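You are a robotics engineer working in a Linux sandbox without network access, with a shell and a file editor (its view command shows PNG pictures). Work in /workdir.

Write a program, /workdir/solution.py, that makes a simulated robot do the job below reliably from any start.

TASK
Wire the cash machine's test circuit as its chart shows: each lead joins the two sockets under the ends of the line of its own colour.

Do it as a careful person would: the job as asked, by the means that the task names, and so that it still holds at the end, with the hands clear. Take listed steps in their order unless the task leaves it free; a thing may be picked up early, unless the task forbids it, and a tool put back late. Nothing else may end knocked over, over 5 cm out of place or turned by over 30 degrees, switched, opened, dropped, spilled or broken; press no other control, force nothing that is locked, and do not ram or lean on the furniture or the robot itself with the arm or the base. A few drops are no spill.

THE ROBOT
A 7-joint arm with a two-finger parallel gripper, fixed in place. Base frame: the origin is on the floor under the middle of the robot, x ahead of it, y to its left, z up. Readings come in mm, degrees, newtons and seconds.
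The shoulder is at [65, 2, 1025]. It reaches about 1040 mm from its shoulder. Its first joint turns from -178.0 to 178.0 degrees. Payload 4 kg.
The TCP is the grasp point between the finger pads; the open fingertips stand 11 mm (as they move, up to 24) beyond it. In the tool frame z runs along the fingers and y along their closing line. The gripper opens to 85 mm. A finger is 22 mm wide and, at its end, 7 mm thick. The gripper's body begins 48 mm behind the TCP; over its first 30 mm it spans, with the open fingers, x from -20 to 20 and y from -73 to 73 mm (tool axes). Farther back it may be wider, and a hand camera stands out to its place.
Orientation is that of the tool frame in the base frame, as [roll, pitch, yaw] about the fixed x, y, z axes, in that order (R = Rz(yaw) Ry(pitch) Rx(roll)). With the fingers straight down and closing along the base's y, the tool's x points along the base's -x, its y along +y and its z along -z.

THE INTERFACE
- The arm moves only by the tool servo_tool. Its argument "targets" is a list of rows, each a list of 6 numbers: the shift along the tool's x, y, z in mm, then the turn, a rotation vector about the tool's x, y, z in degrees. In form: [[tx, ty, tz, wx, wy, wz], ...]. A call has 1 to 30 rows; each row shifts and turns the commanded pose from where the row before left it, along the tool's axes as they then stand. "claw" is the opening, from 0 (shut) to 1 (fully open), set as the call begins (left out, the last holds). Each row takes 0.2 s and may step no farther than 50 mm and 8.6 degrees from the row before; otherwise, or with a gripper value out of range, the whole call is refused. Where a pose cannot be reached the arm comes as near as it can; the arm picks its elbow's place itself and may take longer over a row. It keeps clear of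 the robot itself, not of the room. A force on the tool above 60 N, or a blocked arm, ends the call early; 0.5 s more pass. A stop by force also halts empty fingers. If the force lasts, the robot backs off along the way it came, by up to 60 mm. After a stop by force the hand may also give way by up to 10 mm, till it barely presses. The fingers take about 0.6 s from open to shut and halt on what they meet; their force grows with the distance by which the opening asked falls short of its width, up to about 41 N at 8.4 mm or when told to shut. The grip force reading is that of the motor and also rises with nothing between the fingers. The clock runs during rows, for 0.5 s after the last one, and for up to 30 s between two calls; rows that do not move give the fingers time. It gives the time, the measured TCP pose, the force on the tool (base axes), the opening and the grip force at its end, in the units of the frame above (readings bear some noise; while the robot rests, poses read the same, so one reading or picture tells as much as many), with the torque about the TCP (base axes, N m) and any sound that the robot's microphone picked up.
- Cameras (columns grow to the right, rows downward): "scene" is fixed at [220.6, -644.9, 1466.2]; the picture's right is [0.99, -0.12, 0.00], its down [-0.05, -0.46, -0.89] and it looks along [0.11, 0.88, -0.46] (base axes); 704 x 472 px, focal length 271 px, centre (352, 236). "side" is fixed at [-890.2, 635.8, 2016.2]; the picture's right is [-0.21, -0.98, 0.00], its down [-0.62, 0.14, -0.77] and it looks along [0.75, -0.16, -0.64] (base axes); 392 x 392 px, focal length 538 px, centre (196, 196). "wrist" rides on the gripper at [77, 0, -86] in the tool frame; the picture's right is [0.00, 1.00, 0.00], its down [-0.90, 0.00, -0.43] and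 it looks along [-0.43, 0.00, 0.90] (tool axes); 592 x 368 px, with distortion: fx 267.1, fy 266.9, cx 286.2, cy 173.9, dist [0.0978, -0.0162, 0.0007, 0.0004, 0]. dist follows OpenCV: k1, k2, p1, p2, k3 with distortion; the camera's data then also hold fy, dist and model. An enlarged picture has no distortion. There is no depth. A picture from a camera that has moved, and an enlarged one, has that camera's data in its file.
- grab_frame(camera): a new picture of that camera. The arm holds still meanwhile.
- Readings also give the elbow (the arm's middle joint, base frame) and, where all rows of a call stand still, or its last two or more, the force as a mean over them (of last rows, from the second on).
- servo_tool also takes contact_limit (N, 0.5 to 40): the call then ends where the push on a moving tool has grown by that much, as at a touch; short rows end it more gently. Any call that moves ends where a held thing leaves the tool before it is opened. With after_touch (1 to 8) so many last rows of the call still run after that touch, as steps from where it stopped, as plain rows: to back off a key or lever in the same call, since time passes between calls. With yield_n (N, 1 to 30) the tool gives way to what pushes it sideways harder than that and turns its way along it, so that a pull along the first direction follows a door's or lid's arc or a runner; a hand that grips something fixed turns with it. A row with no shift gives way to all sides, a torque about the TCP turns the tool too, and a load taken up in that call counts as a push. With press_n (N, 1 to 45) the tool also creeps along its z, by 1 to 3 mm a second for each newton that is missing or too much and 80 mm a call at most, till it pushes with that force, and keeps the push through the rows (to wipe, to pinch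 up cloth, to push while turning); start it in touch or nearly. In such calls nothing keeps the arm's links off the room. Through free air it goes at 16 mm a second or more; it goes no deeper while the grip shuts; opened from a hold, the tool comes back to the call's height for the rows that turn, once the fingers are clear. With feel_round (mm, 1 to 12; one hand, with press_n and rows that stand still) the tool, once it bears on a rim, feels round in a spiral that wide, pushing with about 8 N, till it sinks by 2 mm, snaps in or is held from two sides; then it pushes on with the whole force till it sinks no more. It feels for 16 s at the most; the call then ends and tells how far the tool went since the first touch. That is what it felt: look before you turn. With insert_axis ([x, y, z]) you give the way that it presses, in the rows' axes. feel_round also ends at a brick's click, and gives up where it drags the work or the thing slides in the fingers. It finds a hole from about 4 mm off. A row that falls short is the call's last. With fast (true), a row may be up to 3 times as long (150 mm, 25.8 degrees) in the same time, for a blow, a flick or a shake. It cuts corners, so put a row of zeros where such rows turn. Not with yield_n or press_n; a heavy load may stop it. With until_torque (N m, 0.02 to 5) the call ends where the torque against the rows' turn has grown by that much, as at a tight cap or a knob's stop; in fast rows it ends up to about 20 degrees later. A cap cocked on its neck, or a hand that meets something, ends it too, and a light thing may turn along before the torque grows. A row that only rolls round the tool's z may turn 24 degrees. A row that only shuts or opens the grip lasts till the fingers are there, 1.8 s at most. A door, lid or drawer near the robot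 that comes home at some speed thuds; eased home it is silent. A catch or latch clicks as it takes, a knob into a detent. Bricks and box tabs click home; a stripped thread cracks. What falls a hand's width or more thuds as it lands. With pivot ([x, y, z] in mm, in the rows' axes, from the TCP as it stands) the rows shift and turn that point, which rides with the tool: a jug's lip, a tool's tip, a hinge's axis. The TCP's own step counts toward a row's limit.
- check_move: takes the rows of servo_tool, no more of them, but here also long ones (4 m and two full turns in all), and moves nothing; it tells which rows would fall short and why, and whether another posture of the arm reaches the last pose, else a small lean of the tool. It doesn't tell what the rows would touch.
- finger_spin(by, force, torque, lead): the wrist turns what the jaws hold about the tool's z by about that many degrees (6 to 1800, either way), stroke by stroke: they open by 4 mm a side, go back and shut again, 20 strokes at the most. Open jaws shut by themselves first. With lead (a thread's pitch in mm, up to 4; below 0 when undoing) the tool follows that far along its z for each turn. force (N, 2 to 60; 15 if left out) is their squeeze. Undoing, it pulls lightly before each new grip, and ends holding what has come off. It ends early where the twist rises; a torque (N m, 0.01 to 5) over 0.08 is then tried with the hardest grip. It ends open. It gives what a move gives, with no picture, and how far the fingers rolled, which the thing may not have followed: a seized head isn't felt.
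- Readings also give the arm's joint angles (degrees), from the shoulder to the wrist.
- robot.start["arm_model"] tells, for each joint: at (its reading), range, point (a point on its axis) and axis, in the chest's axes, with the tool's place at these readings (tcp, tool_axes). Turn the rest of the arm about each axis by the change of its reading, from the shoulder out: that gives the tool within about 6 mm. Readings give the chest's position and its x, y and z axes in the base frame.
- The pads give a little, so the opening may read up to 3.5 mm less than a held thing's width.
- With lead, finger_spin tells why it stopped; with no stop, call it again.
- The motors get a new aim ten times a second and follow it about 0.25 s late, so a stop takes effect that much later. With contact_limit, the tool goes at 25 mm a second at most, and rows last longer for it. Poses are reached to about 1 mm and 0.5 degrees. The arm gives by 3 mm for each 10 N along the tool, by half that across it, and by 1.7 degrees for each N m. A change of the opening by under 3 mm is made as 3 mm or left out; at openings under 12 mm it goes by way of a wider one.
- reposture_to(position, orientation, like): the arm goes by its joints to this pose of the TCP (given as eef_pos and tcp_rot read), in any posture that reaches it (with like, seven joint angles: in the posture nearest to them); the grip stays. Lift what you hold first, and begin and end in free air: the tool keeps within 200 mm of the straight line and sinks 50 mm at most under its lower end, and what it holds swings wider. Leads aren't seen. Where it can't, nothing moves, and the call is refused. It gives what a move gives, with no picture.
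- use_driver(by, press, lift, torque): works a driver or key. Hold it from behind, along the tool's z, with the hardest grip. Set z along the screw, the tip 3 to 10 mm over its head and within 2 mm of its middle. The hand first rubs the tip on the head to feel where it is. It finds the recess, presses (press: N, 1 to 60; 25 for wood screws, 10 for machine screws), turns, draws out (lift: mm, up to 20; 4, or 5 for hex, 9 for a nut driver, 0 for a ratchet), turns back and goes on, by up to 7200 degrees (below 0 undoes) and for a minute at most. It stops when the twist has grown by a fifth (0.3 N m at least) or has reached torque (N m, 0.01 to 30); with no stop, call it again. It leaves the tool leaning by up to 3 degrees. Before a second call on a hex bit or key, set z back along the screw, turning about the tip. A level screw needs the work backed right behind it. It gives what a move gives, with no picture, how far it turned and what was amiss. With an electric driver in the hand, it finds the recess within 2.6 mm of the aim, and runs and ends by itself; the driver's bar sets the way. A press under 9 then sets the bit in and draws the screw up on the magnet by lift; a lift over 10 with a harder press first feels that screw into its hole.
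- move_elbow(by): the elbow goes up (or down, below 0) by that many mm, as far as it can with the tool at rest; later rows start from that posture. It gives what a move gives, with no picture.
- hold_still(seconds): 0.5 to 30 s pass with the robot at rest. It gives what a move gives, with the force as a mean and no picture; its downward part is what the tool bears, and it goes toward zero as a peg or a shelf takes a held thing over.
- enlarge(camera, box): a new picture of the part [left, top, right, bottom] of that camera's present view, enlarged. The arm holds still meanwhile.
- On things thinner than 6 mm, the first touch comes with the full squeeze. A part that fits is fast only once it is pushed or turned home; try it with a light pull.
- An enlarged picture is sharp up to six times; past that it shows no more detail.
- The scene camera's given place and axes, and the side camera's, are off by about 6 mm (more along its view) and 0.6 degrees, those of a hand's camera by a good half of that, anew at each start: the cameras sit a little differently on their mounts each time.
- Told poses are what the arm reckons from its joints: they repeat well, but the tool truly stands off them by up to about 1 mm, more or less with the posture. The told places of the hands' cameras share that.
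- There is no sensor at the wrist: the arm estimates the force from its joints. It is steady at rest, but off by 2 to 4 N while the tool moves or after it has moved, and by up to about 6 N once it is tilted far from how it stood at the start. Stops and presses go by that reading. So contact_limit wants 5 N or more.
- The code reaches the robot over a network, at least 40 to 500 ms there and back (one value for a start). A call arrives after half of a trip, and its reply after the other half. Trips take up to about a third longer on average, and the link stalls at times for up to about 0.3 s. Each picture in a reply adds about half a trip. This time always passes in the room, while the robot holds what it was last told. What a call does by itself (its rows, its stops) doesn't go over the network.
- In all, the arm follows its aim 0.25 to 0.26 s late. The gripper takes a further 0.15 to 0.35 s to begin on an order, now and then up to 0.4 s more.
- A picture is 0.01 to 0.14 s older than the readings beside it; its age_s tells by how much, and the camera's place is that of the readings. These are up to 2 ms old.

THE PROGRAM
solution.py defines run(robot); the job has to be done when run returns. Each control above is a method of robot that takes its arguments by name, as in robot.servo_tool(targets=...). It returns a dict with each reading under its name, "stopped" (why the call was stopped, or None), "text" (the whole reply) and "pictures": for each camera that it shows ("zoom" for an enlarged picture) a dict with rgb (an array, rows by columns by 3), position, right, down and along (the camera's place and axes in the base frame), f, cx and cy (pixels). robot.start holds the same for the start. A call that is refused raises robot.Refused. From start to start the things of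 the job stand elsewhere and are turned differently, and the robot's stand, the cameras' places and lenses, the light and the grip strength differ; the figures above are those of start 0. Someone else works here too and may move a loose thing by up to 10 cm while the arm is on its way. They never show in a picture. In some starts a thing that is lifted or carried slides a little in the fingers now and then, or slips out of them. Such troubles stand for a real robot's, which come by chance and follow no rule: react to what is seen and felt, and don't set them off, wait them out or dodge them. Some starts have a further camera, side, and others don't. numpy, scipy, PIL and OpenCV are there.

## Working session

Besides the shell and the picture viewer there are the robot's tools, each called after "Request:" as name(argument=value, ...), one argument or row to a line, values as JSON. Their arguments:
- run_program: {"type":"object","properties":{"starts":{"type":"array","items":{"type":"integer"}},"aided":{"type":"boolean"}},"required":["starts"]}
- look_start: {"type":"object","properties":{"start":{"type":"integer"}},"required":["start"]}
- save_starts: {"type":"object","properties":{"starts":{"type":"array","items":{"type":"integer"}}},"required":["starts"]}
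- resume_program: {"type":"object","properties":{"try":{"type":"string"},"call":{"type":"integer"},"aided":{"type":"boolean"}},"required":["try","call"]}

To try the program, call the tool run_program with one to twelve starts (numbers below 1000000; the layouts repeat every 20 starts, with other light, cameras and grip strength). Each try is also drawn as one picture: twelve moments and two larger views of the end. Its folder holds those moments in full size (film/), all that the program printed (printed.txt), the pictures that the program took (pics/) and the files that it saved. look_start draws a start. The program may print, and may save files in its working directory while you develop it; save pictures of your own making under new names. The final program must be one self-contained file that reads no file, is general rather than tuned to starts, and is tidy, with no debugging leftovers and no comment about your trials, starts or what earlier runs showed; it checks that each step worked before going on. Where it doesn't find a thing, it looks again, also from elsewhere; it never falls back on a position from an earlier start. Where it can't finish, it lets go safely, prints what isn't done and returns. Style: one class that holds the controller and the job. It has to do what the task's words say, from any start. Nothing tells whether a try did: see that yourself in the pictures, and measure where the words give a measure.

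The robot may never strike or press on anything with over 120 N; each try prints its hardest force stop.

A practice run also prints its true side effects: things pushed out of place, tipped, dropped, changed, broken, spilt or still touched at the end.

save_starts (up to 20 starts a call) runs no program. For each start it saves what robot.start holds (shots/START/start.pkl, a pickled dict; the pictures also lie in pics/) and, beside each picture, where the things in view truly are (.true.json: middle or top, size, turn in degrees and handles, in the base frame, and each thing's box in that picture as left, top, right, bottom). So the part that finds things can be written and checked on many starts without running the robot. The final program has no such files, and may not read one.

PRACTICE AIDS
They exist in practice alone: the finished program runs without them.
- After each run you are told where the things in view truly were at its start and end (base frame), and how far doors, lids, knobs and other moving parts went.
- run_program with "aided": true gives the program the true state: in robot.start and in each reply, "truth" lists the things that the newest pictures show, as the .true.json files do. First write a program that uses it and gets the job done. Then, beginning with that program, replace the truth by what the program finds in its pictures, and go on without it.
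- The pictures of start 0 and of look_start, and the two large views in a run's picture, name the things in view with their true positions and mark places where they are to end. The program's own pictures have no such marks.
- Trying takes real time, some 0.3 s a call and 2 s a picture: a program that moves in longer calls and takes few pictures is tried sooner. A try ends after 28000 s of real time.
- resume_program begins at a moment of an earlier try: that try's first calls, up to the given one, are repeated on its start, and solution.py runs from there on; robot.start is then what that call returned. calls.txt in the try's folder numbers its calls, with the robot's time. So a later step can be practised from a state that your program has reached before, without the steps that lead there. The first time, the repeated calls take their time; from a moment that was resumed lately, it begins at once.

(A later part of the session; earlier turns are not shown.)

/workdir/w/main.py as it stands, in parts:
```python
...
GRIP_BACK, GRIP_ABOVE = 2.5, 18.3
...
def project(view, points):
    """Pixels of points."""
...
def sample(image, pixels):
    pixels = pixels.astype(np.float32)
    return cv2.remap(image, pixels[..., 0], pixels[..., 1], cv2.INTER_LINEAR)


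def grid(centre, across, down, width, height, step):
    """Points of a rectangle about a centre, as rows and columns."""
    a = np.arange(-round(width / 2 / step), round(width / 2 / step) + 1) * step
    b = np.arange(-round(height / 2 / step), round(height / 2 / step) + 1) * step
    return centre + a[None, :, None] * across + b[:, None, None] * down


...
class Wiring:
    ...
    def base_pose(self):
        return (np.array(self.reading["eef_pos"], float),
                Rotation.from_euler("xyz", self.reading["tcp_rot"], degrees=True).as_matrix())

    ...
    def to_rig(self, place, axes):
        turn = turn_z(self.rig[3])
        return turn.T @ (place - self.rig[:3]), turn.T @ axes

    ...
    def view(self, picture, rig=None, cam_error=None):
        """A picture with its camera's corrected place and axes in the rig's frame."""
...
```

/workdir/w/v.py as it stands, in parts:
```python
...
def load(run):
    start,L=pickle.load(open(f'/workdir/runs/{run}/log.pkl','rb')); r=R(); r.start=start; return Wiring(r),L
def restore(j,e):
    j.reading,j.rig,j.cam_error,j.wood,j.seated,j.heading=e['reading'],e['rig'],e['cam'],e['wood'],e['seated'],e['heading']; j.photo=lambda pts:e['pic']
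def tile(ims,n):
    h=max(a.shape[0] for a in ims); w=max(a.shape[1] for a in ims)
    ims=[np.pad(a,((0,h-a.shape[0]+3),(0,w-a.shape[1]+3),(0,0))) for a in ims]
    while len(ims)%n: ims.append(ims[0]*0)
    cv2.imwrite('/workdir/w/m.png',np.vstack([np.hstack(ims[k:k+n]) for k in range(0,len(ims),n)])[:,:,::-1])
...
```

```bash
cd /workdir && cat w/dev.py && cat w/c1.py && cat w/v.py && ls w && ls runs
```

```text
import pickle, time, traceback
_LOG=[]; _TXT=[]
def _f(v):
    if isinstance(v,Plug): return '%s%.2f(%.1f,%.1f,%.0f)h%.0f'%(v.colour,v.score,*v.at,v.heading)
    if isinstance(v,Sheet): return 'sheet'
    if isinstance(v,np.ndarray): return str(np.round(v,1).tolist())
    if isinstance(v,(float,np.floating)): return '%.1f'%v
    if isinstance(v,dict): return '{'+' '.join(_f(x) for x in v.values() if x)+'}'
    if isinstance(v,(list,tuple)): return '['+' '.join(_f(x) for x in v[:8])+']'
    return str(v)
class _Spy:
    def __init__(s,r): s.r=r; s.start=r.start; s.Refused=r.Refused; s.n=0; s.job=None
    def __getattr__(s,name):
        def call(**k):
            s.n+=1; o=getattr(s.r,name)(**k)
            if name in('enlarge','grab_frame'): return o
            j=s.job; old=j.reading; j.reading=o
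            extra=[l for l in o['text'].split('\n') if not l.startswith('joints allow') and l.split(':')[0] not in ('time_s','eef_pos','tcp_rot','force','moment','gripper_width','grip_force','joint angles','elbow','chest position','chest axes')]
            _TXT.append('    #%d %s %s t%.0f p%s aim%s h%.0f F%s w%.1f j%s %s'%(s.n,name[:6],{a:b for a,b in k.items() if a in('claw','contact_limit','feel_round')} or '',o['time_s'],_f(j.place()),_f(j.to_rig(*j.aim)[0]),j.heading,_f(np.array(o['force'])@turn_z(j.rig[3])),o['gripper_width'],[round(o['joint angles'][q]) for q in(2,6)],' | '.join(extra)[:260]))
            j.reading=old
            return o
        return call
def _spy(name):
    f=getattr(Wiring,name)
    def g(s,*a,**k):
        if name in('free','plug_in','push_home','check_socket','set_down'): _TXT.append('> %s %s'%(name,_f(a)))
        r=f(s,*a,**k)
        if name=='photo':
            import sys
            _LOG.append(dict(n=s.robot.n,who=[sys._getframe(q).f_code.co_name for q in(1,2,3,4)],pic=r,reading=s.reading,rig=s.rig,cam=s.cam_error,wood=s.wood,seated=set(s.seated),heading=s.heading))
        elif name=='sheet': _LOG[-1]['args']=[set(x) if isinstance(x,set) else x for x in a]
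        else:
            _TXT.append('< #%d %s %s = %s'%(s.robot.n,name,_f(a) if name not in('choose_lead','fit_cameras') else '',_f(r)))
            if name in('in_hand',): _LOG[-1]['args']=a; _LOG[-1]['out']=r
        return r
    setattr(Wiring,name,g)
for _n in 'photo sheet survey choose_lead take_plug take_cable free plug_in push_home check_socket in_hand pinch open_place fit_cameras touch_board set_down put_away'.split():
    if hasattr(Wiring,_n): _spy(_n)
_mp=match_plugs
def match_plugs(sheet,c,h,n):
    r=_mp(sheet,c,h,n)
    if sheet.step<1: _TXT.append('  match %s clutter %.2f'%(_f(r[0]),clutter(sheet,grip_point(r[0]),r[0].heading,PLUG_RADIUS+3)))
    return r
def run(robot):
    spy=_Spy(robot); j=spy.job=Wiring(spy)
    try: j.wire()
    except Exception: print(traceback.format_exc()[-700:])
    L=[t for t in _TXT if t.startswith('<')]
    print('seated',len(j.seated),''.join(c[:3]+' ' for c in j.chart),{k:'%d/%d'%(sum(t.split()[2]==k and not t.endswith(('False','None')) for t in L),sum(t.split()[2]==k for t in L)) for k in('take_plug','free','plug_in','push_home','check_socket')},'feel',sum('feel_round' in t for t in _TXT),'cpu %.0f'%time.process_time())
    open('log.txt','w').write('\n'.join(_TXT)+'\n'); pickle.dump((robot.start,_LOG),open('log.pkl','wb'))
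from v import *
import glob,os
def falls(profile,n):
    return np.convolve(profile,np.r_[-np.ones(n),np.ones(n)]/n,'same')
def marks(j,e,colour):
    place,axes=j.to_rig(*j.base_pose()); step=.2
    pts=grid(place+GRIP_ABOVE*axes[:,2]-5*axes[:,0],axes[:,1],axes[:,0],12,72,step)
    s=41-np.arange(len(pts))*step; u=np.arange(-30,31)*step
    view=j.view(e['pic']); patch=sample(view['rgb'],project(view,pts))
    lg=np.log((cv2.GaussianBlur(patch.astype(np.float32),(0,0),1)+3)/j.wood)
    if colour=='black':
        top=np.percentile(lg[...,0],85); own=ramp(top-lg[...,0],.5,.9)
    else: own=colour_maps(patch,j.wood,step,False)[colour]
    rear=own[(s<-18)&(s>-24)]; mid=np.average(u,weights=rear.mean(0)**2+1e-9); a=abs(u-mid)
    Ef=-falls(own[:,a<2.2].mean(1),12)*((s>10)&(s<34)); f=Ef.argmax()
    Es=falls(own[:,(a>1.7)&(a<2.9)].mean(1),5)*((s<s[f]-33)&(s>s[f]-47)&(s>-29)); st=Es.argmax()
    pin=np.linalg.norm(lg[:,a<1].mean(1)-lg[:,(a>2.2)&(a<3.2)].mean(1),axis=1); pin=np.minimum(pin,.25)/.25
    Et=-falls(pin,10)*((s>s[f])&(s<s[f]+14)); t=Et.argmax()
    return s[f],s[st],s[t],Ef[f],Es[st],Et[t],mid
if __name__=='__main__':
  for run in [os.path.basename(p) for p in sorted(glob.glob('../runs/016*'))]:
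    j,L=load(run); out=[]
    for e in L:
        if e['who'][0]=='in_hand':
            restore(j,e); m=marks(j,e,e['args'][0]); out.append((e['args'],m,e['n']))
    print(run,' '.join('%s%s%.1f/%.1f|%.1f/%.1f'%(a[0][0][:3],'*' if a[0][1]>18.7 else ' ',a[1][0]-a[1][1],b[1][0]-b[1][1],a[1][2]-a[1][0],b[1][2]-b[1][0]) for a,b in zip(out[::2],out[1::2])))
    print('    min strength',np.min([o[1][3:6] for o in out],0).round(2),'mid',np.round([np.mean([o[1][6] for o in out]),np.std([o[1][6] for o in out])],2))
"""python3 v.py RUN [from to]: mosaics of the surveys;  python3 v.py RUN pics a b : raw pictures with call numbers a..b"""
import sys,pickle; sys.path.insert(0,'/workdir/w')
from main import *
np.set_printoptions(suppress=True,linewidth=200)
class R: pass
def load(run):
    start,L=pickle.load(open(f'/workdir/runs/{run}/log.pkl','rb')); r=R(); r.start=start; return Wiring(r),L
def restore(j,e):
    j.reading,j.rig,j.cam_error,j.wood,j.seated,j.heading=e['reading'],e['rig'],e['cam'],e['wood'],e['seated'],e['heading']; j.photo=lambda pts:e['pic']
def tile(ims,n):
    h=max(a.shape[0] for a in ims); w=max(a.shape[1] for a in ims)
    ims=[np.pad(a,((0,h-a.shape[0]+3),(0,w-a.shape[1]+3),(0,0))) for a in ims]
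    while len(ims)%n: ims.append(ims[0]*0)
    cv2.imwrite('/workdir/w/m.png',np.vstack([np.hstack(ims[k:k+n]) for k in range(0,len(ims),n)])[:,:,::-1])
def vis(maps): return np.clip(sum(maps[c][...,None]*np.array(k) for c,k in zip(COLOURS,[(255,0,0),(255,255,0),(0,100,255),(255,255,255)]))+30,0,255).astype(np.uint8)
def mosaics(j,L,a=0,b=9999,maps=False):
    S=[e for e in L if 'survey' in e['who'][:3]]; ims=[]
    G=grid(np.array([0,-70,6.]),EX,-EY,920,280,1.0)
    for k in range(0,len(S)-2,3):
        if not a<=S[k+2]['n']<=b: continue
        out=np.zeros(G.shape,np.uint8)
        for e in S[k:k+3]:
            restore(j,e); x=270*np.sign(e['args'][0][0]); own=np.clip(np.round(G[0,:,0]/270),-1,1)*270==x
            if maps: sh=j.sheet(*e['args']); out[:,own]=read(sh,vis(sh.maps),G[:,own])
            else: out[:,own]=sample(e['pic']['rgb'],project(j.view(e['pic']),G[:,own]))
        cv2.putText(out,'#%d'%e['n'],(5,22),0,.7,(0,255,0),2); ims.append(out)
    return ims
if __name__=='__main__':
    j,L=load(sys.argv[1]); A=sys.argv[2:]
    if A and A[0]=='pics':
        ims=[]
        for e in L:
            if int(A[1])<=e['n']<=int(A[2]) and 'survey' not in e['who'][:3]:
                a=cv2.resize(e['pic']['rgb'][::-1,::-1],(444,276),interpolation=cv2.INTER_AREA); cv2.putText(a,'#%d %s'%(e['n'],e['who'][0][:7]+' '+e['who'][2][:7]),(5,18),0,.55,(0,255,0),2); ims.append(a)
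        tile(ims,4)
    else: tile(mosaics(j,L,*map(int,A)),2)
a1.py
a2.py
a3.py
a4.py
a5.py
a6.py
a7.py
a8.py
b1.py
b2.py
b3.py
b4.py
b5.py
b6.py
b7.py
b8.py
b9.py
base.py
c1.py
cal.pkl
d1.py
d2.py
dev.py
kin.py
lib.py
m.png
main.py
main_v1.py
mont.py
p1.py
scenes.png
v.py
v2.py
wrists.png
002_start11
003_start0
004_start0
005_start0
006_start0
007_start0
007_start9
008_start0
008_start12
008_start18
008_start9
009_start0
009_start17
010_start0
010_start1
010_start10
010_start11
010_start12
010_start13
010_start14
010_start15
010_start16
010_start17
010_start18
010_start19
010_start2
010_start3
010_start4
010_start5
010_start6
010_start7
010_start8
010_start9
011_start7
012_start10
012_start11
012_start12
012_start13
012_start14
012_start15
012_start16
012_start17
012_start18
012_start19
013_start10
014_start5
015_start0
015_start1
015_start2
015_start3
015_start4
015_start6
015_start7
015_start8
015_start9
016_start0
016_start2
016_start3
016_start4
016_start6
016_start8
```

```bash
cd /workdir && sed -n 312,595p w/main.py
```

```text
        moved["position"] = place + turn @ (first["position"] - np.array(self.robot.start["eef_pos"]))
        return self.view({**first, **moved})

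    def photo(self, points):
        """A picture from the hand camera, enlarged as far as still holds the points."""
        hand = self.hand_view()
        pixels = project(hand, points).reshape(-1, 2)
        size = np.array(hand["rgb"].shape[1::-1])
        low, high = np.clip(pixels.min(0), 0, size), np.clip(pixels.max(0), 0, size)
        half = size / 2 * np.clip(((high - low) / size).max(), 1 / 6, 0.98)
        middle = np.clip((low + high) / 2, half, size - half)
        box = [int(round(v)) for v in (*(middle - half), *(middle + half))]
        return self.robot.enlarge(camera="wrist", box=box)["pictures"]["zoom"]

    def sheet(self, centre, width, depth, step, blanked=()):
        """Photograph a level rectangle; the hand, the panel and the plugs in the blanked sockets count as bare."""
        points = grid(centre, EX, -EY, width, depth, step)
        place, axes = self.to_rig(*self.base_pose())
        local = (points - place) @ axes - CAMERA
        fingertip = FINGER_REACH - 13 * (self.reading["gripper_width"] / 85) ** 2
        seen = -local[..., 0] / local[..., 2] < (CAMERA[0] - 13) / (fingertip - CAMERA[2])
        view = self.view(self.photo(points[seen][::7]))
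        pixels = project(view, points)
        seen &= (abs(pixels * 2 / view["rgb"].shape[1::-1] - 1) < 0.99).all(2)
        seen &= (abs(points[..., 0]) < SHELF_HALF_WIDTH) & (points[..., 1] > SHELF_FRONT)
        boxes = [((x0, y0, 0), (x1, y1, top)) for x0, x1, y0, y1, top in FIXTURES if centre[2] < SOCKET_Z]
        for low, high in boxes + [(SOCKETS[k] - [8, 30, 8], SOCKETS[k] + [8, 0, 8]) for k in blanked]:
            seen &= ~hidden(points, view["at"], low, high)
        patch = sample(view["rgb"], pixels)
        if self.wood is None:
            self.wood = np.median(patch[seen], axis=0) + 3
        patch[~seen] = np.median(patch[seen], axis=0)
        return Sheet(points, step, colour_maps(patch, self.wood, step, on_board(points, -1)))

    # ---- moving

    def servo(self, rows, **options):
        """One servo call; False where the arm was stopped or fell short."""
        self.reading = self.robot.servo_tool(targets=rows, **options)
        if self.reading["stopped"] or "out of reach" in self.reading["text"]:
            self.aim = self.base_pose()
            return False
        return True

    def reachable(self, place):
        """A place, lowered as far as needed for the upright tool to reach it."""
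        span = np.linalg.norm((self.to_base(place, np.eye(3))[0] - SHOULDER)[:2])
        ceiling = SHOULDER[2] + np.sqrt(max(ARM_LENGTH ** 2 - span ** 2, 0)) - HAND_LENGTH - self.rig[2]
        return at_height(place, min(place[2], max(ceiling, FINGER_REACH + 30)))

    def go(self, place, heading, step=35.0, opening=None, **options):
        """Move straight to a place and heading; False where the arm was stopped or fell short."""
        if opening is not None:
            options["claw"] = opening / 85
        for _ in range(3):
            start, first = self.commanded()
            count = int(max(np.linalg.norm(self.reachable(place) - start) / step, abs(heading - first) / 7)) + 1
            rows = []
            for state in np.linspace([*start, first], [*self.reachable(place), heading], count + 1)[1:]:
                at, axes = self.to_base(self.reachable(state[:3]), tool_axes(state[3]))
                row = np.r_[(at - self.aim[0]) @ self.aim[1],
                            Rotation.from_matrix(self.aim[1].T @ axes).as_rotvec(degrees=True)]
                parts = int(max(np.linalg.norm(row[:3]) / 48, np.linalg.norm(row[3:]) / 8)) + 1
                rows += [(row / parts).tolist()] * parts
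                self.aim = at, axes
            if all(self.servo(rows[k:k + 24], **options) for k in range(0, len(rows), 24)):
                self.heading = heading
                return True
            self.heading = self.commanded((first + heading) / 2)[1]
            if self.reading["stopped"]:
                break
            self.raise_elbow()
        return False

    def settle(self, place, heading, within):
        """Bring the tool, in free air, to within so many mm of a place."""
        for _ in range(4):
            if np.linalg.norm(self.place() - place) < within:
                return True
            self.aim = self.base_pose()
            self.go(place, heading)
        return np.linalg.norm(self.place() - place) < 2 * within

    def fly(self, place, heading, opening):
        """Move the empty hand to a place: over the top of everything, unless the way lies before the panel."""
        here, place = self.place(), self.reachable(place)
        low_way = max(here[1], place[1]) < -10 and abs(self.heading) + abs(heading) < 10
        height = max(here[2], place[2], 100 if low_way else 205)
        stops = [(at_height(here, height), self.heading)] * int(height > here[2] + 3)
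        stops += [(at_height(place, height), heading)] * int(height > place[2] + 3) + [(place, heading)]
        return all(self.go(*stop, opening=opening) for stop in stops) and self.settle(place, heading, 3.0)

    def set_fingers(self, opening):
        self.servo([[0.0] * 6], claw=opening / 85)
        self.servo([[0.0] * 6] * 2)

    def raise_elbow(self):
        self.reading = self.robot.move_elbow(by=200)

    def wrist_angle(self, place, heading):
        """About what the last joint would read at a place and heading."""
        bearings = [np.degrees(np.arctan2(p[1], p[0] - SHOULDER[0]))
                    for p in (self.base_pose()[0], self.to_base(place, np.eye(3))[0])]
        return self.reading["joint angles"][6] + heading - self.heading + bearings[0] - bearings[1]

    def hand_heading(self, place, heading):
        """The heading nearest to the given one that the wrist can take at a place, or None if that is far off."""
        for turned in sorted((wrap(heading) + turns for turns in (-360, 0, 360)), key=abs):
            angle = self.wrist_angle(place, turned)
            excess = angle - np.clip(angle, -170, 170)
            if abs(excess) < 10 and abs(turned) < 215:
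                return turned - excess
        return None

    def reposture(self):
        """Take the posture with the wrist turned over, in which the last joint is at mid range for plugging."""
        bearing = self.rig[3] + 90
        _, axes = self.to_base(np.zeros(3), tool_axes(0))
        angles = Rotation.from_matrix(axes).as_euler("xyz", degrees=True).tolist()
        for height in (360, 300, 420):
            for reach in (380, 400, 350, 420, 440):
                place = turn_z(bearing) @ [reach, 0, 0] + [SHOULDER[0], 0, self.rig[2] + height]
                try:
                    self.reading = self.robot.reposture_to(position=place.tolist(), orientation=angles,
                                                           like=[bearing + 45, 25, 55, 95, 150, -60, 30])
                except self.robot.Refused:
                    continue
                self.aim, self.heading = self.base_pose(), 0.0
                if not self.reading["stopped"]:
                    self.raise_elbow()
                    return True
        return False

    # ---- finding the rig and reading its chart

    def button_places(self, pictures):
        """Places in reach, best first, where pictures show something like the panel's green button."""
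        found = []
        for picture in pictures:
            view = self.view(picture, np.zeros(4), np.zeros(6))
            red, green, blue = cv2.split(cv2.GaussianBlur(view["rgb"].astype(np.float32), (0, 0), 0.7))
            mask = (green > 1.12 * red) & (green > 1.6 * blue) & (green > 45)
            count, _, _, middles = cv2.connectedComponentsWithStats(mask.astype(np.uint8))
            if count > 1:
                found += [p for p in cast(view, middles[1:], BENCH_Z + BUTTON[2]) if 400 < np.hypot(*p[:2]) < 900]
        return sorted(found, key=lambda p: -sum(np.linalg.norm(p - q) < 50 for q in found))

    def socket_row(self, picture):
        """The rig's frame from a row of eight evenly spaced white rings, or None."""
        view = self.view(picture)
        red, _, blue = cv2.split(cv2.GaussianBlur(view["rgb"].astype(np.float32), (0, 0), 1.0))
        paleness = (blue + 5) / (red + 5)
        ring = 16 * view["lens"][0, 0] / np.linalg.norm(view["at"])
        wood = cv2.medianBlur(np.clip(paleness * 160, 0, 255).astype(np.uint8), int(ring * 1.5) * 2 + 1) / 160
        mask = (paleness > 1.3 * wood) & (red > 0.6 * cv2.blur(red, (int(2 * ring),) * 2))
        _, _, stats, middles = cv2.connectedComponentsWithStats(mask.astype(np.uint8))
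        fits = (stats[:, 4] > 0.1 * ring ** 2) & (stats[:, 2:4].max(1) < 1.7 * ring)
        if fits.sum() < 8:
            return None
        points = cast(view, middles[fits], SOCKET_Z)
        best, row = 4.0, None
        for a in points:
            for b in points[(points[:, 0] > a[0] + 150) & (abs(np.linalg.norm(points - a, axis=1) / PITCH - 7) < 2)]:
                misses = np.linalg.norm(np.linspace(a, b, 8)[:, None] - points, axis=2).min(1)
                if np.sort(misses)[-2] < best:
                    best, row = np.sort(misses)[-2], np.array([a, b])
        if row is None:
            return None
        a, b = view["at"] + (row - view["at"]) * 7 * PITCH / np.linalg.norm(row[1] - row[0])
        origin, _ = self.to_base((a + b) / 2 - SOCKET_Z * EZ, np.eye(3))
        return np.array([*origin, self.rig[3] + np.degrees(np.arctan2(b[1] - a[1], b[0] - a[0]))])

    def find_rig(self):
        """Look for the socket row at each likely place of the button, then all round the robot."""
        places = self.button_places(self.robot.start["pictures"].values())[:3]
        places += [turn_z(bearing) @ [550, 0, 0] + SHOULDER[0] * EX for bearing in (0, 25, 50, 75, -25, -50, -75)]
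        for place in places:
            self.rig = np.array([0, 0, BENCH_Z, np.degrees(np.arctan2(place[1], place[0] - SHOULDER[0])) - 90])
            self.rig[:2] = (place - turn_z(self.rig[3]) @ BUTTON)[:2]
            if not self.reposture():
                continue
            for spot, half_width in (([0, -60, 260], 240), ([0, -110, 300], 400), ([0, -20, 300], 400)):
                self.go(np.array(spot, float), 0, opening=85)
                rig = self.socket_row(self.photo(corners((-half_width, -90, 0), (half_width, 90, SOCKET_Z))))
                if rig is not None:
                    self.rig = rig
                    return
        raise Stuck("the panel with the sockets wasn't found")

    def fit_cameras(self, pictures, board_z, reach):
        """Fit the rig's frame and the hand camera's error to the rings in pictures; gives the mean miss."""
        sights = []
        for number, picture in enumerate(pictures):
            view = self.view(picture)
            for socket in SOCKETS:
                if (abs(project(view, socket) * 2 / view["rgb"].shape[1::-1] - 1) < 0.95).all():
                    middle, score = find_ring(view, socket, reach)
                    if score > 0.72:
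                        sights.append((number, socket, project(view, middle)))
        if len(sights) < 2 * len(pictures):
            return np.inf

        def misses(x):
            views = [self.view(picture, x[:4], x[4:]) for picture in pictures]
            rings = [(project(views[n], socket) - pixel) * np.linalg.norm(views[n]["at"] - socket)
                     / views[n]["lens"][0, 0] for n, socket, pixel in sights]
            return np.r_[x[4:7] * 0.05, x[7:] * 0.8, 0 if board_z is None else (x[2] - board_z) * 3, np.ravel(rings)]

        fit = least_squares(misses, np.r_[self.rig, self.cam_error], loss="soft_l1", f_scale=0.7)
        self.rig, self.cam_error = fit.x[:4], fit.x[4:]
        return abs(fit.fun[7:]).mean()

    def touch_board(self):
        """The board's height in the base frame, felt with the shut fingertips at a bare place."""
        bare = bare_distance(self.board)
        spots = grid(np.array([0, -85, 0.0]), EX, EY, 300, 70, 10).reshape(-1, 1, 3)
        spot = spots[(np.minimum(read(self.board, bare, spots), 35) - 0.02 * abs(spots[..., 0])).argmax(), 0]
        self.fly(at_height(spot, FINGER_REACH + 18), 0, opening=0)
        felt = not self.go(at_height(spot, FINGER_REACH - 16), 0, step=2, contact_limit=6)
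        level = self.reading["eef_pos"][2] - FINGER_REACH
        self.go(at_height(spot, CARRY_Z), 0)
        if not felt:
            raise Stuck("the board wasn't felt where it was seen")
        return level

    def calibrate(self):
        """Measure the rig and the hand camera by the sockets, seen from far and near, and by a touch."""
        pictures = []

        def look(views):
            for x, y, z, heading, sockets in views:
                self.fly(np.array([x, y, z], float), heading, opening=85)
                pictures.append(self.photo([SOCKETS[k] + [a, 0, a] for k in sockets for a in (-20, 20)]))

        look([(x, -60, 220, 0, range(8)) for x in (0, -240, 240)] + [(0, -60, 120, 0, range(8))])
        self.fit_cameras(pictures, None, 10)
        self.survey()
        board_z = self.touch_board()
        self.fit_cameras(pictures, board_z, 10)
        look([(-130, -65, 100, -50, range(4)), (-144, -30, 65, 0, (0, 1)), (0, -30, 65, 0, (3, 4)),
              (144, -30, 65, 0, (6, 7)), (130, -65, 100, 50, range(4, 8))])
        self.fit_cameras(pictures, board_z, 10)
        if self.fit_cameras(pictures, board_z, 4) > 0.8:
            raise Stuck("the sockets couldn't be measured")

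    def read_chart(self):
        """The colours of the line ends over the sockets: two of each."""
        for spot in ([0, -20, SURVEY_Z], [0, -5, 215], [40, -10, 270], [-40, -10, 270]):
            self.fly(np.array(spot, float), 0, opening=85)
            points = grid(CHART_DOTS.mean(0), EX, -EZ, 390, 44, 0.5)
            view = self.view(self.photo(points[::8, ::8]))
            maps = colour_maps(sample(view["rgb"], project(view, points)), self.wood, 0.5)
            row, columns = len(points) // 2, np.round((CHART_DOTS[:, 0] - points[0, 0, 0]) / 0.5).astype(int)
            dots = [{c: maps[c][row - 6:row + 7, k - 6:k + 7].mean() for c in COLOURS} for k in columns]
            self.chart = [max(dot, key=dot.get) for dot in dots]
            if all(max(dot.values()) > 0.5 for dot in dots) and all(self.chart.count(c) == 2 for c in COLOURS):
                return
        raise Stuck("the chart couldn't be read")

    # ---- finding the plugs

    def sockets(self, colour, seated):
        """The sockets of a lead that hold their plug, or those that don't."""
        return [k for k, wanted in enumerate(self.chart) if wanted == colour and (k in self.seated) == seated]

    def survey(self):
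        """Photograph the whole board; gives the loose plugs of each unfinished lead."""
        points = grid(np.array([0, -60, PLUG_RADIUS]), EX, -EY, 900, 260, 1.0)
        self.board = Sheet(points, 1.0, {c: np.zeros(points.shape[:2], np.float32) for c in COLOURS})
        for x in (0, -270, 270) if self.wood is None else sorted((-270, 0, 270), reverse=self.place()[0] > 0):
            if not self.fly(np.array([x, -70, SURVEY_Z]), 0, opening=85):
                continue
            part = self.sheet(np.array([1.15 * x, -60, PLUG_RADIUS]), 380, 260, 1.0, self.seated)
            own = np.clip(np.round(points[0, :, 0] / 270), -1, 1) * 270 == x
            for colour in COLOURS:
                self.board.maps[colour][:, own] = read(part, part.maps[colour], points[:, own])
            if x == 0 and self.reading["joint angles"][2] > 45:
                self.raise_elbow()
        return {colour: [plug._replace(at=plug.at + ground(plug.at) * EZ)
                         for plug in match_plugs(self.board, colour, np.arange(0, 360, 10), len(self.sockets(colour, False)))
                         if plug.score > 0.75]
                for colour in COLOURS if self.sockets(colour, False)}

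    def look_down(self, point, heading):
```

```bash
cd /workdir/w && python3 c1.py && python3 - <<'E'
from v import *
from c1 import marks
ims=[]
for run,ns in (('016_start3',None),('016_start4',None)):
    j,L=load(run)
    E=[e for e in L if e['who'][0]=='in_hand']
    for e in E[:16]:
        restore(j,e)
        place,axes=j.to_rig(*j.base_pose()); step=.25
        pts=grid(place+GRIP_ABOVE*axes[:,2]-5*axes[:,0],axes[:,1],axes[:,0],22,76,step)
        p=sample(e['pic']['rgb'],project(j.view(e['pic']),pts)).copy()
        cv2.putText(p,str(e['n']),(2,14),0,.5,(0,255,0),1); ims.append(p)
tile(ims,16)
E
grep -n "push_home\|snap\|check_socket" ../runs/016_start3/log.txt | cut -c1-220 | head -70
```

```text
016_start0 yel*42.2/42.4|10.2/8.6 yel 42.8/42.8|10.4/11.6 bla 43.4/43.2|10.0/9.6 bla*41.2/41.2|10.0/12.8 blu 41.6/41.6|10.2/11.0 blu 42.4/42.4|10.4/11.8 red 42.6/42.6|9.8/11.8 red 42.2/42.6|9.6/9.0
    min strength [0.71 0.34 0.31] mid [1.04 0.23]
016_start2 yel 42.6/42.8|10.4/10.2 yel 42.6/43.2|10.0/10.6 bla 43.2/42.8|9.8/9.8 bla*40.8/40.8|11.8/13.8 blu*40.8/41.0|10.2/12.0 blu 42.8/42.6|10.0/10.0 red 42.6/42.8|9.4/11.6 red*34.8/35.0|10.8/12.6 red 42.0/41.8|8.8/10.4
    min strength [0.62 0.39 0.39] mid [1.39 0.2 ]
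016_start3 yel 43.4/43.6|10.8/10.8 yel 42.6/42.8|9.8/10.0 bla 43.0/43.0|9.8/10.4 bla*41.6/41.4|9.4/13.6 blu*40.6/40.8|9.2/12.8 blu*38.8/39.0|8.8/13.2 red 44.2/44.2|10.0/11.8 red 43.0/43.4|9.6/11.8
    min strength [0.69 0.27 0.42] mid [-0.65  0.26]
016_start4 bla*42.2/42.2|9.2/8.8 bla 43.2/43.2|9.2/9.4 yel*42.8/43.0|10.0/9.4 yel 43.4/43.6|9.8/9.2 red 43.4/43.6|10.0/12.6 red 43.6/43.8|9.2/8.6 blu*39.8/39.8|10.2/12.8 blu 43.4/43.2|9.8/9.8 blu 36.4/36.6|5.4/10.0 blu 34.0/34.4|4.8/9.6 blu 34.8/34.8|4.8/7.8 blu 34.8/34.6|4.8/10.2 blu 34.4/34.4|4.2/9.6 blu 34.8/35.0|4.2/8.6 blu 34.2/34.0|4.8/8.2 blu 34.8/34.8|5.6/10.6 blu 35.0/35.0|5.2/10.2 blu 35.8/36.0|5.2/9.6
    min strength [0.61 0.08 0.66] mid [-0.26  0.42]
016_start6 bla*41.0/41.0|10.6/13.8 bla*43.0/43.0|10.0/9.6 yel*42.4/43.0|10.0/12.8 yel 42.6/42.6|9.8/10.0 red 43.0/43.2|10.0/9.6 red*41.0/42.2|13.8/8.8 red 42.6/42.2|9.8/10.0 blu*42.2/42.6|10.2/10.0
    min strength [0.72 0.39 0.69] mid [-0.46  0.19]
016_start8 yel 42.2/42.4|10.4/9.6 yel 42.4/42.6|10.0/10.2 bla 42.4/42.6|10.0/11.8 bla*41.2/41.0|9.8/10.4 red 42.2/42.2|9.8/10.2 red*40.4/40.6|12.6/10.6 blu 42.2/42.0|10.2/10.0 blu 42.0/42.0|10.0/11.8
    min strength [0.47 0.42 0.53] mid [-0.33  0.18]
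91:> push_home [4 0.1 18.3]
93:    #93 servo_ {'contact_limit': 22} t173 p[23.3, -13.7, 48.2] aim[24.0, -0.9, 48.3] h0 F[-0.6, -20.0, 5.2] w12.0 j[26, 24] joints allow a turn about the tool's z of: [230.0, -160.0] | heard: snap
95:< #94 push_home [4 0.1 18.3] = True
101:> check_socket [4]
105:< #101 check_socket [4] = True
157:> push_home [1 0.6 18.6]
159:    #147 servo_ {'contact_limit': 22} t255 p[-120.6, -14.6, 48.2] aim[-120.0, -1.4, 48.6] h0 F[-0.6, -0.1, -0.7] w12.0 j[30, 11] joints allow a turn about the tool's z of: [210.0, -180.0] | heard: snap | stopped in r
161:< #148 push_home [1 0.6 18.6] = True
167:> check_socket [1]
171:< #155 check_socket [1] = True
196:> push_home [6 0.1 18.5]
198:    #179 servo_ {'contact_limit': 22} t304 p[119.4, -13.6, 48.0] aim[120.0, -0.9, 48.5] h0 F[0.2, -1.2, -1.6] w12.0 j[26, 35] joints allow a turn about the tool's z of: [240.0, -150.0] | heard: snap | stopped in row 
200:< #180 push_home [6 0.1 18.5] = True
206:> check_socket [6]
210:< #187 check_socket [6] = True
236:> push_home [3 0.1 20.0]
244:< #217 push_home [3 0.1 20.0] = True
250:> check_socket [3]
254:< #224 check_socket [3] = True
283:> push_home [5 -0.6 20.0]
287:    #254 servo_ {'feel_round': 5} t420 p[71.4, -9.9, 50.3] aim[72.0, -30.4, 50.0] h0 F[-0.0, -1.3, -0.3] w12.0 j[44, 38] mean force: [-6.56, -6.05, 0.27] | joints allow a turn about the tool's z of: [230.0, -160.0] |
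291:< #257 push_home [5 -0.6 20.0] = True
297:> check_socket [5]
301:< #264 check_socket [5] = True
358:> push_home [7 -0.6 20.0]
364:    #319 servo_ {'contact_limit': 26} t529 p[167.3, -9.9, 50.8] aim[167.9, 2.2, 54.2] h0 F[-2.2, -20.0, 0.2] w12.0 j[28, 39] joints allow a turn about the tool's z of: [240.0, -150.0] | heard: snap
366:< #320 push_home [7 -0.6 20.0] = True
372:> check_socket [7]
377:< #328 check_socket [7] = True
404:> push_home [0 1.1 18.4]
406:    #354 servo_ {'contact_limit': 22} t581 p[-168.6, -14.3, 47.8] aim[-168.0, -1.9, 48.4] h0 F[-1.9, -2.1, -2.5] w12.0 j[41, 12] joints allow a turn about the tool's z of: [210.0, -190.0] | heard: snap | stopped in r
408:< #355 push_home [0 1.1 18.4] = True
414:> check_socket [0]
418:< #362 check_socket [0] = True
446:> push_home [2 -0.4 18.3]
448:    #389 servo_ {'contact_limit': 22} t632 p[-72.5, -12.9, 48.1] aim[-72.0, -0.4, 48.3] h0 F[0.4, -19.4, 6.5] w12.0 j[24, 12] joints allow a turn about the tool's z of: [220.0, -170.0] | heard: snap
450:< #390 push_home [2 -0.4 18.3] = True
456:> check_socket [2]
460:< #397 check_socket [2] = True
461:> check_socket [0]
464:< #399 check_socket [0] = True
465:> check_socket [1]
468:< #401 check_socket [1] = True
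469:> check_socket [2]
472:< #403 check_socket [2] = True
473:> check_socket [3]
476:< #405 check_socket [3] = True
477:> check_socket [4]
480:< #407 check_socket [4] = True
481:> check_socket [5]
484:< #409 check_socket [5] = True
485:> check_socket [6]
488:< #411 check_socket [6] = True
489:> check_socket [7]
492:< #413 check_socket [7] = True
```

View /workdir/w/m.png

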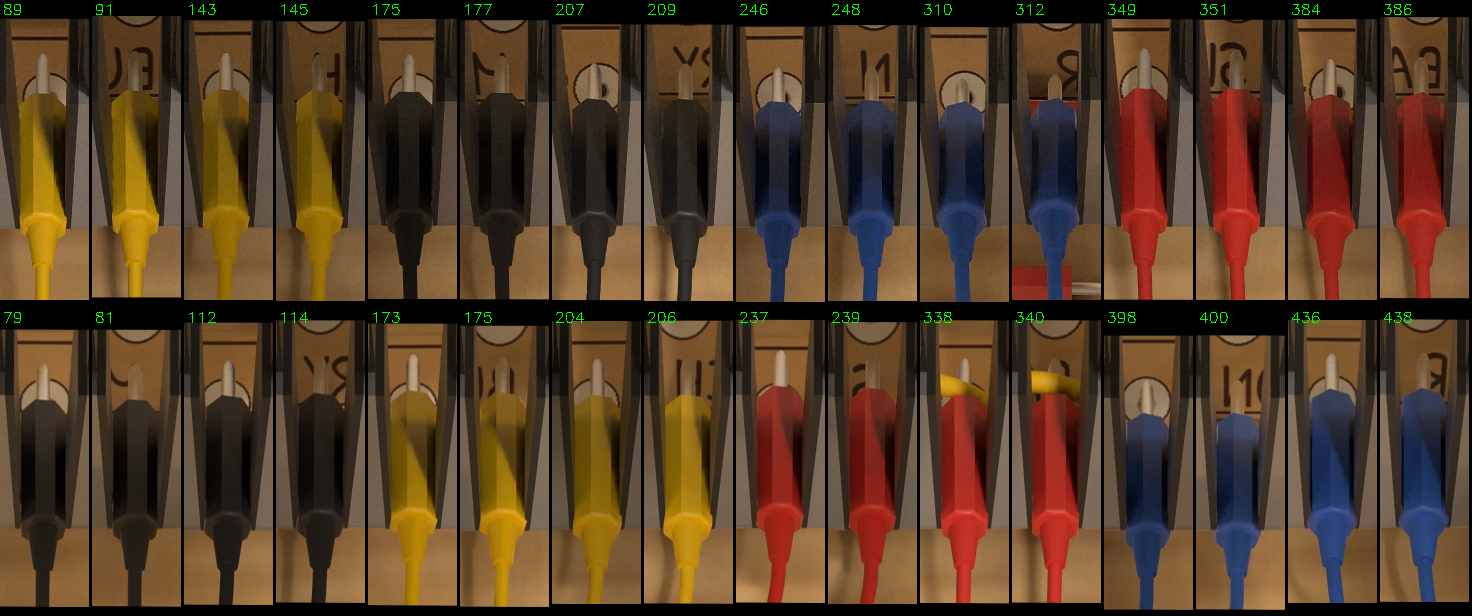

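```bash
cd /workdir && sed -n '222,256p;283,292p;358,366p' runs/016_start3/log.txt | sed 's/joints allow a turn[^|]*|//' | cut -c1-330
```

```text
    #200 servo_  t334 p[-114.3, -94.0, 28.1] aim[-114.5, -94.2, 28.1] h72 F[0.2, 0.8, 1.2] w17.3 j[22, 81] joints allow a turn about the tool's z of: [300.0, -110.0]
    #201 servo_ {'claw': 0.0} t336 p[-113.9, -94.4, 27.8] aim[-114.5, -94.2, 28.1] h72 F[0.0, 1.8, 2.0] w12.3 j[22, 81] mean force: [1.1, 1.12, 1.59] | joints allow a turn about the tool's z of: [300.0, -110.0]
    #202 servo_  t337 p[-113.9, -94.4, 27.8] aim[-114.5, -94.2, 28.1] h72 F[-0.1, 1.8, 2.0] w12.3 j[22, 81] mean force: [1.28, 1.27, 1.97] | joints allow a turn about the tool's z of: [300.0, -110.0]
< #202 pinch [[-114.5, -94.2, 6.0] 72.0 24.3] = 12.3
< #202 take_plug [black1.17(-116.9,-93.4,6)h72] = 20.0
> plug_in [black 3 20.0]
    #203 servo_  t339 p[-113.4, -95.1, 74.1] aim[-113.9, -94.4, 75.0] h72 F[-0.3, -0.4, -0.5] w12.3 j[26, 78] joints allow a turn about the tool's z of: [300.0, -110.0]
    #204 servo_  t340 p[-113.4, -95.2, 73.9] aim[-113.9, -94.4, 75.0] h72 F[-0.2, -0.4, -0.5] w12.3 j[26, 78] mean force: [-0.44, -0.13, -0.48] | joints allow a turn about the tool's z of: [300.0, -110.0]
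    #205 servo_  t342 p[-23.1, -70.8, 74.0] aim[-24.0, -70.0, 75.0] h72 F[-0.6, 0.1, -0.3] w12.3 j[44, 32] joints allow a turn about the tool's z of: [240.0, -170.0]
    #206 servo_  t344 p[-23.2, -45.4, 74.0] aim[-24.0, -44.5, 75.0] h0 F[0.4, -0.7, -1.9] w12.3 j[44, 31] joints allow a turn about the tool's z of: [230.0, -170.0]
< #207 in_hand [black 20.0] = 0.1
    #208 servo_  t345 p[-23.6, -45.4, 48.1] aim[-24.0, -44.5, 50.0] h0 F[-0.6, -0.1, -0.5] w12.0 j[43, 34] joints allow a turn about the tool's z of: [230.0, -170.0]
< #209 in_hand [black 20.0] = 0.1
    #210 servo_  t346 p[-24.2, -44.5, 50.9] aim[-24.0, -44.5, 50.0] h0 F[-0.8, 0.2, -0.5] w12.0 j[44, 33] joints allow a turn about the tool's z of: [230.0, -170.0]
> push_home [3 0.1 20.0]
    #211 servo_  t348 p[-23.6, -30.7, 50.5] aim[-24.0, -31.1, 50.0] h0 F[-0.1, 0.3, -1.0] w12.0 j[43, 32] joints allow a turn about the tool's z of: [230.0, -170.0]
    #212 servo_ {'contact_limit': 22} t351 p[-24.6, -17.7, 49.8] aim[-24.0, -0.9, 50.0] h0 F[0.2, 0.2, -0.9] w12.0 j[43, 30]  stopped in row 11: the force on the tool changed by as much as was asked; the commanded pose now lies on the row's line, as far along as the tool got
    #213 servo_  t352 p[-25.0, -18.7, 49.5] aim[-24.6, -17.7, 49.8] h-0 F[0.6, -0.4, -1.2] w12.0 j[43, 32] joints allow a turn about the tool's z of: [230.0, -170.0]
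    #214 servo_ {'contact_limit': 26} t354 p[-24.9, -15.8, 49.2] aim[-24.6, 1.5, 49.8] h0 F[-0.4, 1.6, -2.4] w12.0 j[43, 31]  stopped in row 7: the force on the tool changed by as much as was asked; the commanded pose now lies on the row's line, as far along as the tool got
    #215 servo_  t355 p[-24.7, -16.7, 49.0] aim[-24.9, -15.8, 49.2] h-0 F[-0.2, 0.6, 0.5] w12.0 j[43, 32] joints allow a turn about the tool's z of: [230.0, -170.0]
    #216 servo_ {'contact_limit': 32} t357 p[-24.7, -9.8, 47.9] aim[-24.9, 5.1, 49.2] h0 F[0.6, -25.1, 5.7] w12.0 j[43, 30] joints allow a turn about the tool's z of: [230.0, -170.0]
    #217 servo_  t358 p[-24.7, -10.1, 47.7] aim[-24.7, -9.8, 47.9] h0 F[-1.1, 2.1, -2.4] w12.0 j[42, 31] joints allow a turn about the tool's z of: [230.0, -170.0]
< #217 push_home [3 0.1 20.0] = True
    #218 servo_ {'claw': 0.24705882352941178} t359 p[-24.3, -11.0, 47.6] aim[-24.7, -9.8, 47.9] h0 F[-0.4, -0.1, -1.5] w21.3 j[42, 31] mean force: [0.11, 1.06, -1.83] | joints allow a turn about the tool's z of: [230.0, -170.0]
    #219 servo_  t361 p[-24.3, -10.9, 47.6] aim[-24.7, -9.8, 47.9] h0 F[-0.4, 0.0, -1.5] w21.3 j[42, 31] mean force: [-0.32, 0.2, -1.51] | joints allow a turn about the tool's z of: [230.0, -170.0]
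    #220 servo_  t362 p[-24.3, -12.3, 67.9] aim[-24.3, -10.9, 67.6] h0 F[0.4, 0.5, -0.9] w21.3 j[44, 30] joints allow a turn about the tool's z of: [230.0, -170.0]
    #221 servo_  t363 p[-24.3, -13.8, 110.2] aim[-24.3, -12.3, 110.0] h0 F[0.6, 0.4, -0.8] w21.3 j[46, 27] joints allow a turn about the tool's z of: [230.0, -170.0]
< #221 plug_in [black 3 20.0] = True
> check_socket [3]
    #222 servo_ {'claw': 0.2} t364 p[-23.7, -15.1, 124.1] aim[-24.3, -13.8, 124.0] h0 F[1.3, -0.6, -0.9] w17.3 j[47, 26] joints allow a turn about the tool's z of: [230.0, -170.0]
    #223 servo_ {'claw': 0.2} t365 p[-23.8, -17.3, 123.8] aim[-24.0, -16.5, 124.0] h0 F[0.9, -0.1, -0.1] w17.3 j[47, 26] joints allow a turn about the tool's z of: [230.0, -170.0]
  match black1.26(-23.7,-13.9,30)h0 clutter 0.00
< #224 check_socket [3] = True
    #225 servo_ {'claw': 1.0} t368 p[-23.8, -18.4, 239.1] aim[-23.8, -17.3, 240.0] h0 F[-0.1, -0.4, -0.5] w84.7 j[53, 20] joints allow a turn about the tool's z of: [230.0, -170.0]
    #226 servo_ {'claw': 1.0} t372 p[-269.3, -70.6, 240.1] aim[-270.0, -70.0, 240.0] h0 F[-0.0, -0.4, -0.4] w84.7 j[63, -4] joints allow a turn about the tool's z of: [0.0, -20.0]
> push_home [5 -0.6 20.0]
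    #251 servo_  t412 p[72.1, -30.6, 49.3] aim[72.0, -30.4, 50.0] h0 F[-0.6, -0.1, -0.8] w12.0 j[43, 44] joints allow a turn about the tool's z of: [240.0, -160.0]
    #252 servo_ {'contact_limit': 22} t414 p[71.9, -26.4, 47.6] aim[72.0, -0.2, 50.0] h0 F[-0.1, 0.6, -0.9] w12.0 j[43, 42]  stopped in row 8: the force on the tool changed by as much as was asked; the commanded pose now lies on the row's line, as far along as the tool got
    #253 servo_  t415 p[72.2, -30.6, 50.2] aim[72.0, -30.4, 50.0] h-0 F[0.2, 0.2, 0.4] w12.0 j[43, 44] joints allow a turn about the tool's z of: [240.0, -160.0]
    #254 servo_ {'feel_round': 5} t420 p[71.4, -9.9, 50.3] aim[72.0, -30.4, 50.0] h0 F[-0.0, -1.3, -0.3] w12.0 j[44, 38] mean force: [-6.56, -6.05, 0.27] |  the tool went since the first touch: [8.7, 8.6, 2.1] | heard: snap | stopped in row 5: it sank and bears again, or is held from two sides; the commanded pose is now
    #255 servo_  t421 p[71.1, -12.3, 48.7] aim[71.4, -9.9, 50.3] h0 F[0.5, -5.0, 0.6] w12.0 j[43, 41] joints allow a turn about the tool's z of: [240.0, -160.0]
    #256 servo_ {'contact_limit': 26} t423 p[71.3, -10.9, 48.8] aim[71.4, 2.2, 50.3] h0 F[-0.0, -24.7, 5.8] w12.0 j[43, 40] joints allow a turn about the tool's z of: [240.0, -160.0]
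    #257 servo_  t424 p[71.3, -11.5, 48.4] aim[71.3, -10.9, 48.8] h0 F[-1.3, -2.6, 0.1] w12.0 j[43, 42] joints allow a turn about the tool's z of: [240.0, -160.0]
< #257 push_home [5 -0.6 20.0] = True
    #258 servo_ {'claw': 0.24705882352941178} t425 p[71.5, -10.4, 48.6] aim[71.3, -10.9, 48.8] h0 F[0.3, 0.7, -0.1] w21.3 j[43, 42] mean force: [-0.89, -0.09, 0.21] | joints allow a turn about the tool's z of: [240.0, -160.0]
> push_home [7 -0.6 20.0]
    #314 servo_  t517 p[168.2, -30.6, 50.6] aim[168.0, -30.4, 50.0] h0 F[-1.0, -0.4, -0.8] w12.0 j[27, 42] joints allow a turn about the tool's z of: [250.0, -150.0]
    #315 servo_ {'contact_limit': 22} t519 p[167.9, -26.5, 51.4] aim[168.0, -0.2, 50.0] h0 F[-0.4, -0.8, -0.3] w12.0 j[27, 41]  stopped in row 7: the force on the tool changed by as much as was asked; the commanded pose now lies on the row's line, as far along as the tool got
    #316 servo_  t520 p[167.9, -29.8, 49.6] aim[168.0, -30.4, 50.0] h-0 F[0.1, 0.1, 0.0] w12.0 j[27, 43] joints allow a turn about the tool's z of: [250.0, -150.0]
    #317 servo_ {'feel_round': 5} t526 p[167.9, -21.2, 54.2] aim[168.0, -30.4, 50.0] h0 F[-0.1, -0.6, -1.8] w12.0 j[28, 40] mean force: [-5.9, -5.92, 0.71] |  the tool went since the first touch: [4.2, 4.4, 5.0] | stopped in row 5: it sank and bears again, or is held from two sides; the commanded pose is now the measured o
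    #318 servo_  t527 p[167.2, -22.5, 52.8] aim[167.9, -21.2, 54.2] h0 F[-1.5, -3.9, -0.8] w12.0 j[28, 41] joints allow a turn about the tool's z of: [250.0, -150.0]
    #319 servo_ {'contact_limit': 26} t529 p[167.3, -9.9, 50.8] aim[167.9, 2.2, 54.2] h0 F[-2.2, -20.0, 0.2] w12.0 j[28, 39]  heard: snap
    #320 servo_  t530 p[167.2, -10.1, 50.4] aim[167.3, -9.9, 50.8] h0 F[0.8, -3.2, -0.3] w12.0 j[28, 40] joints allow a turn about the tool's z of: [240.0, -150.0]
< #320 push_home [7 -0.6 20.0] = True
```

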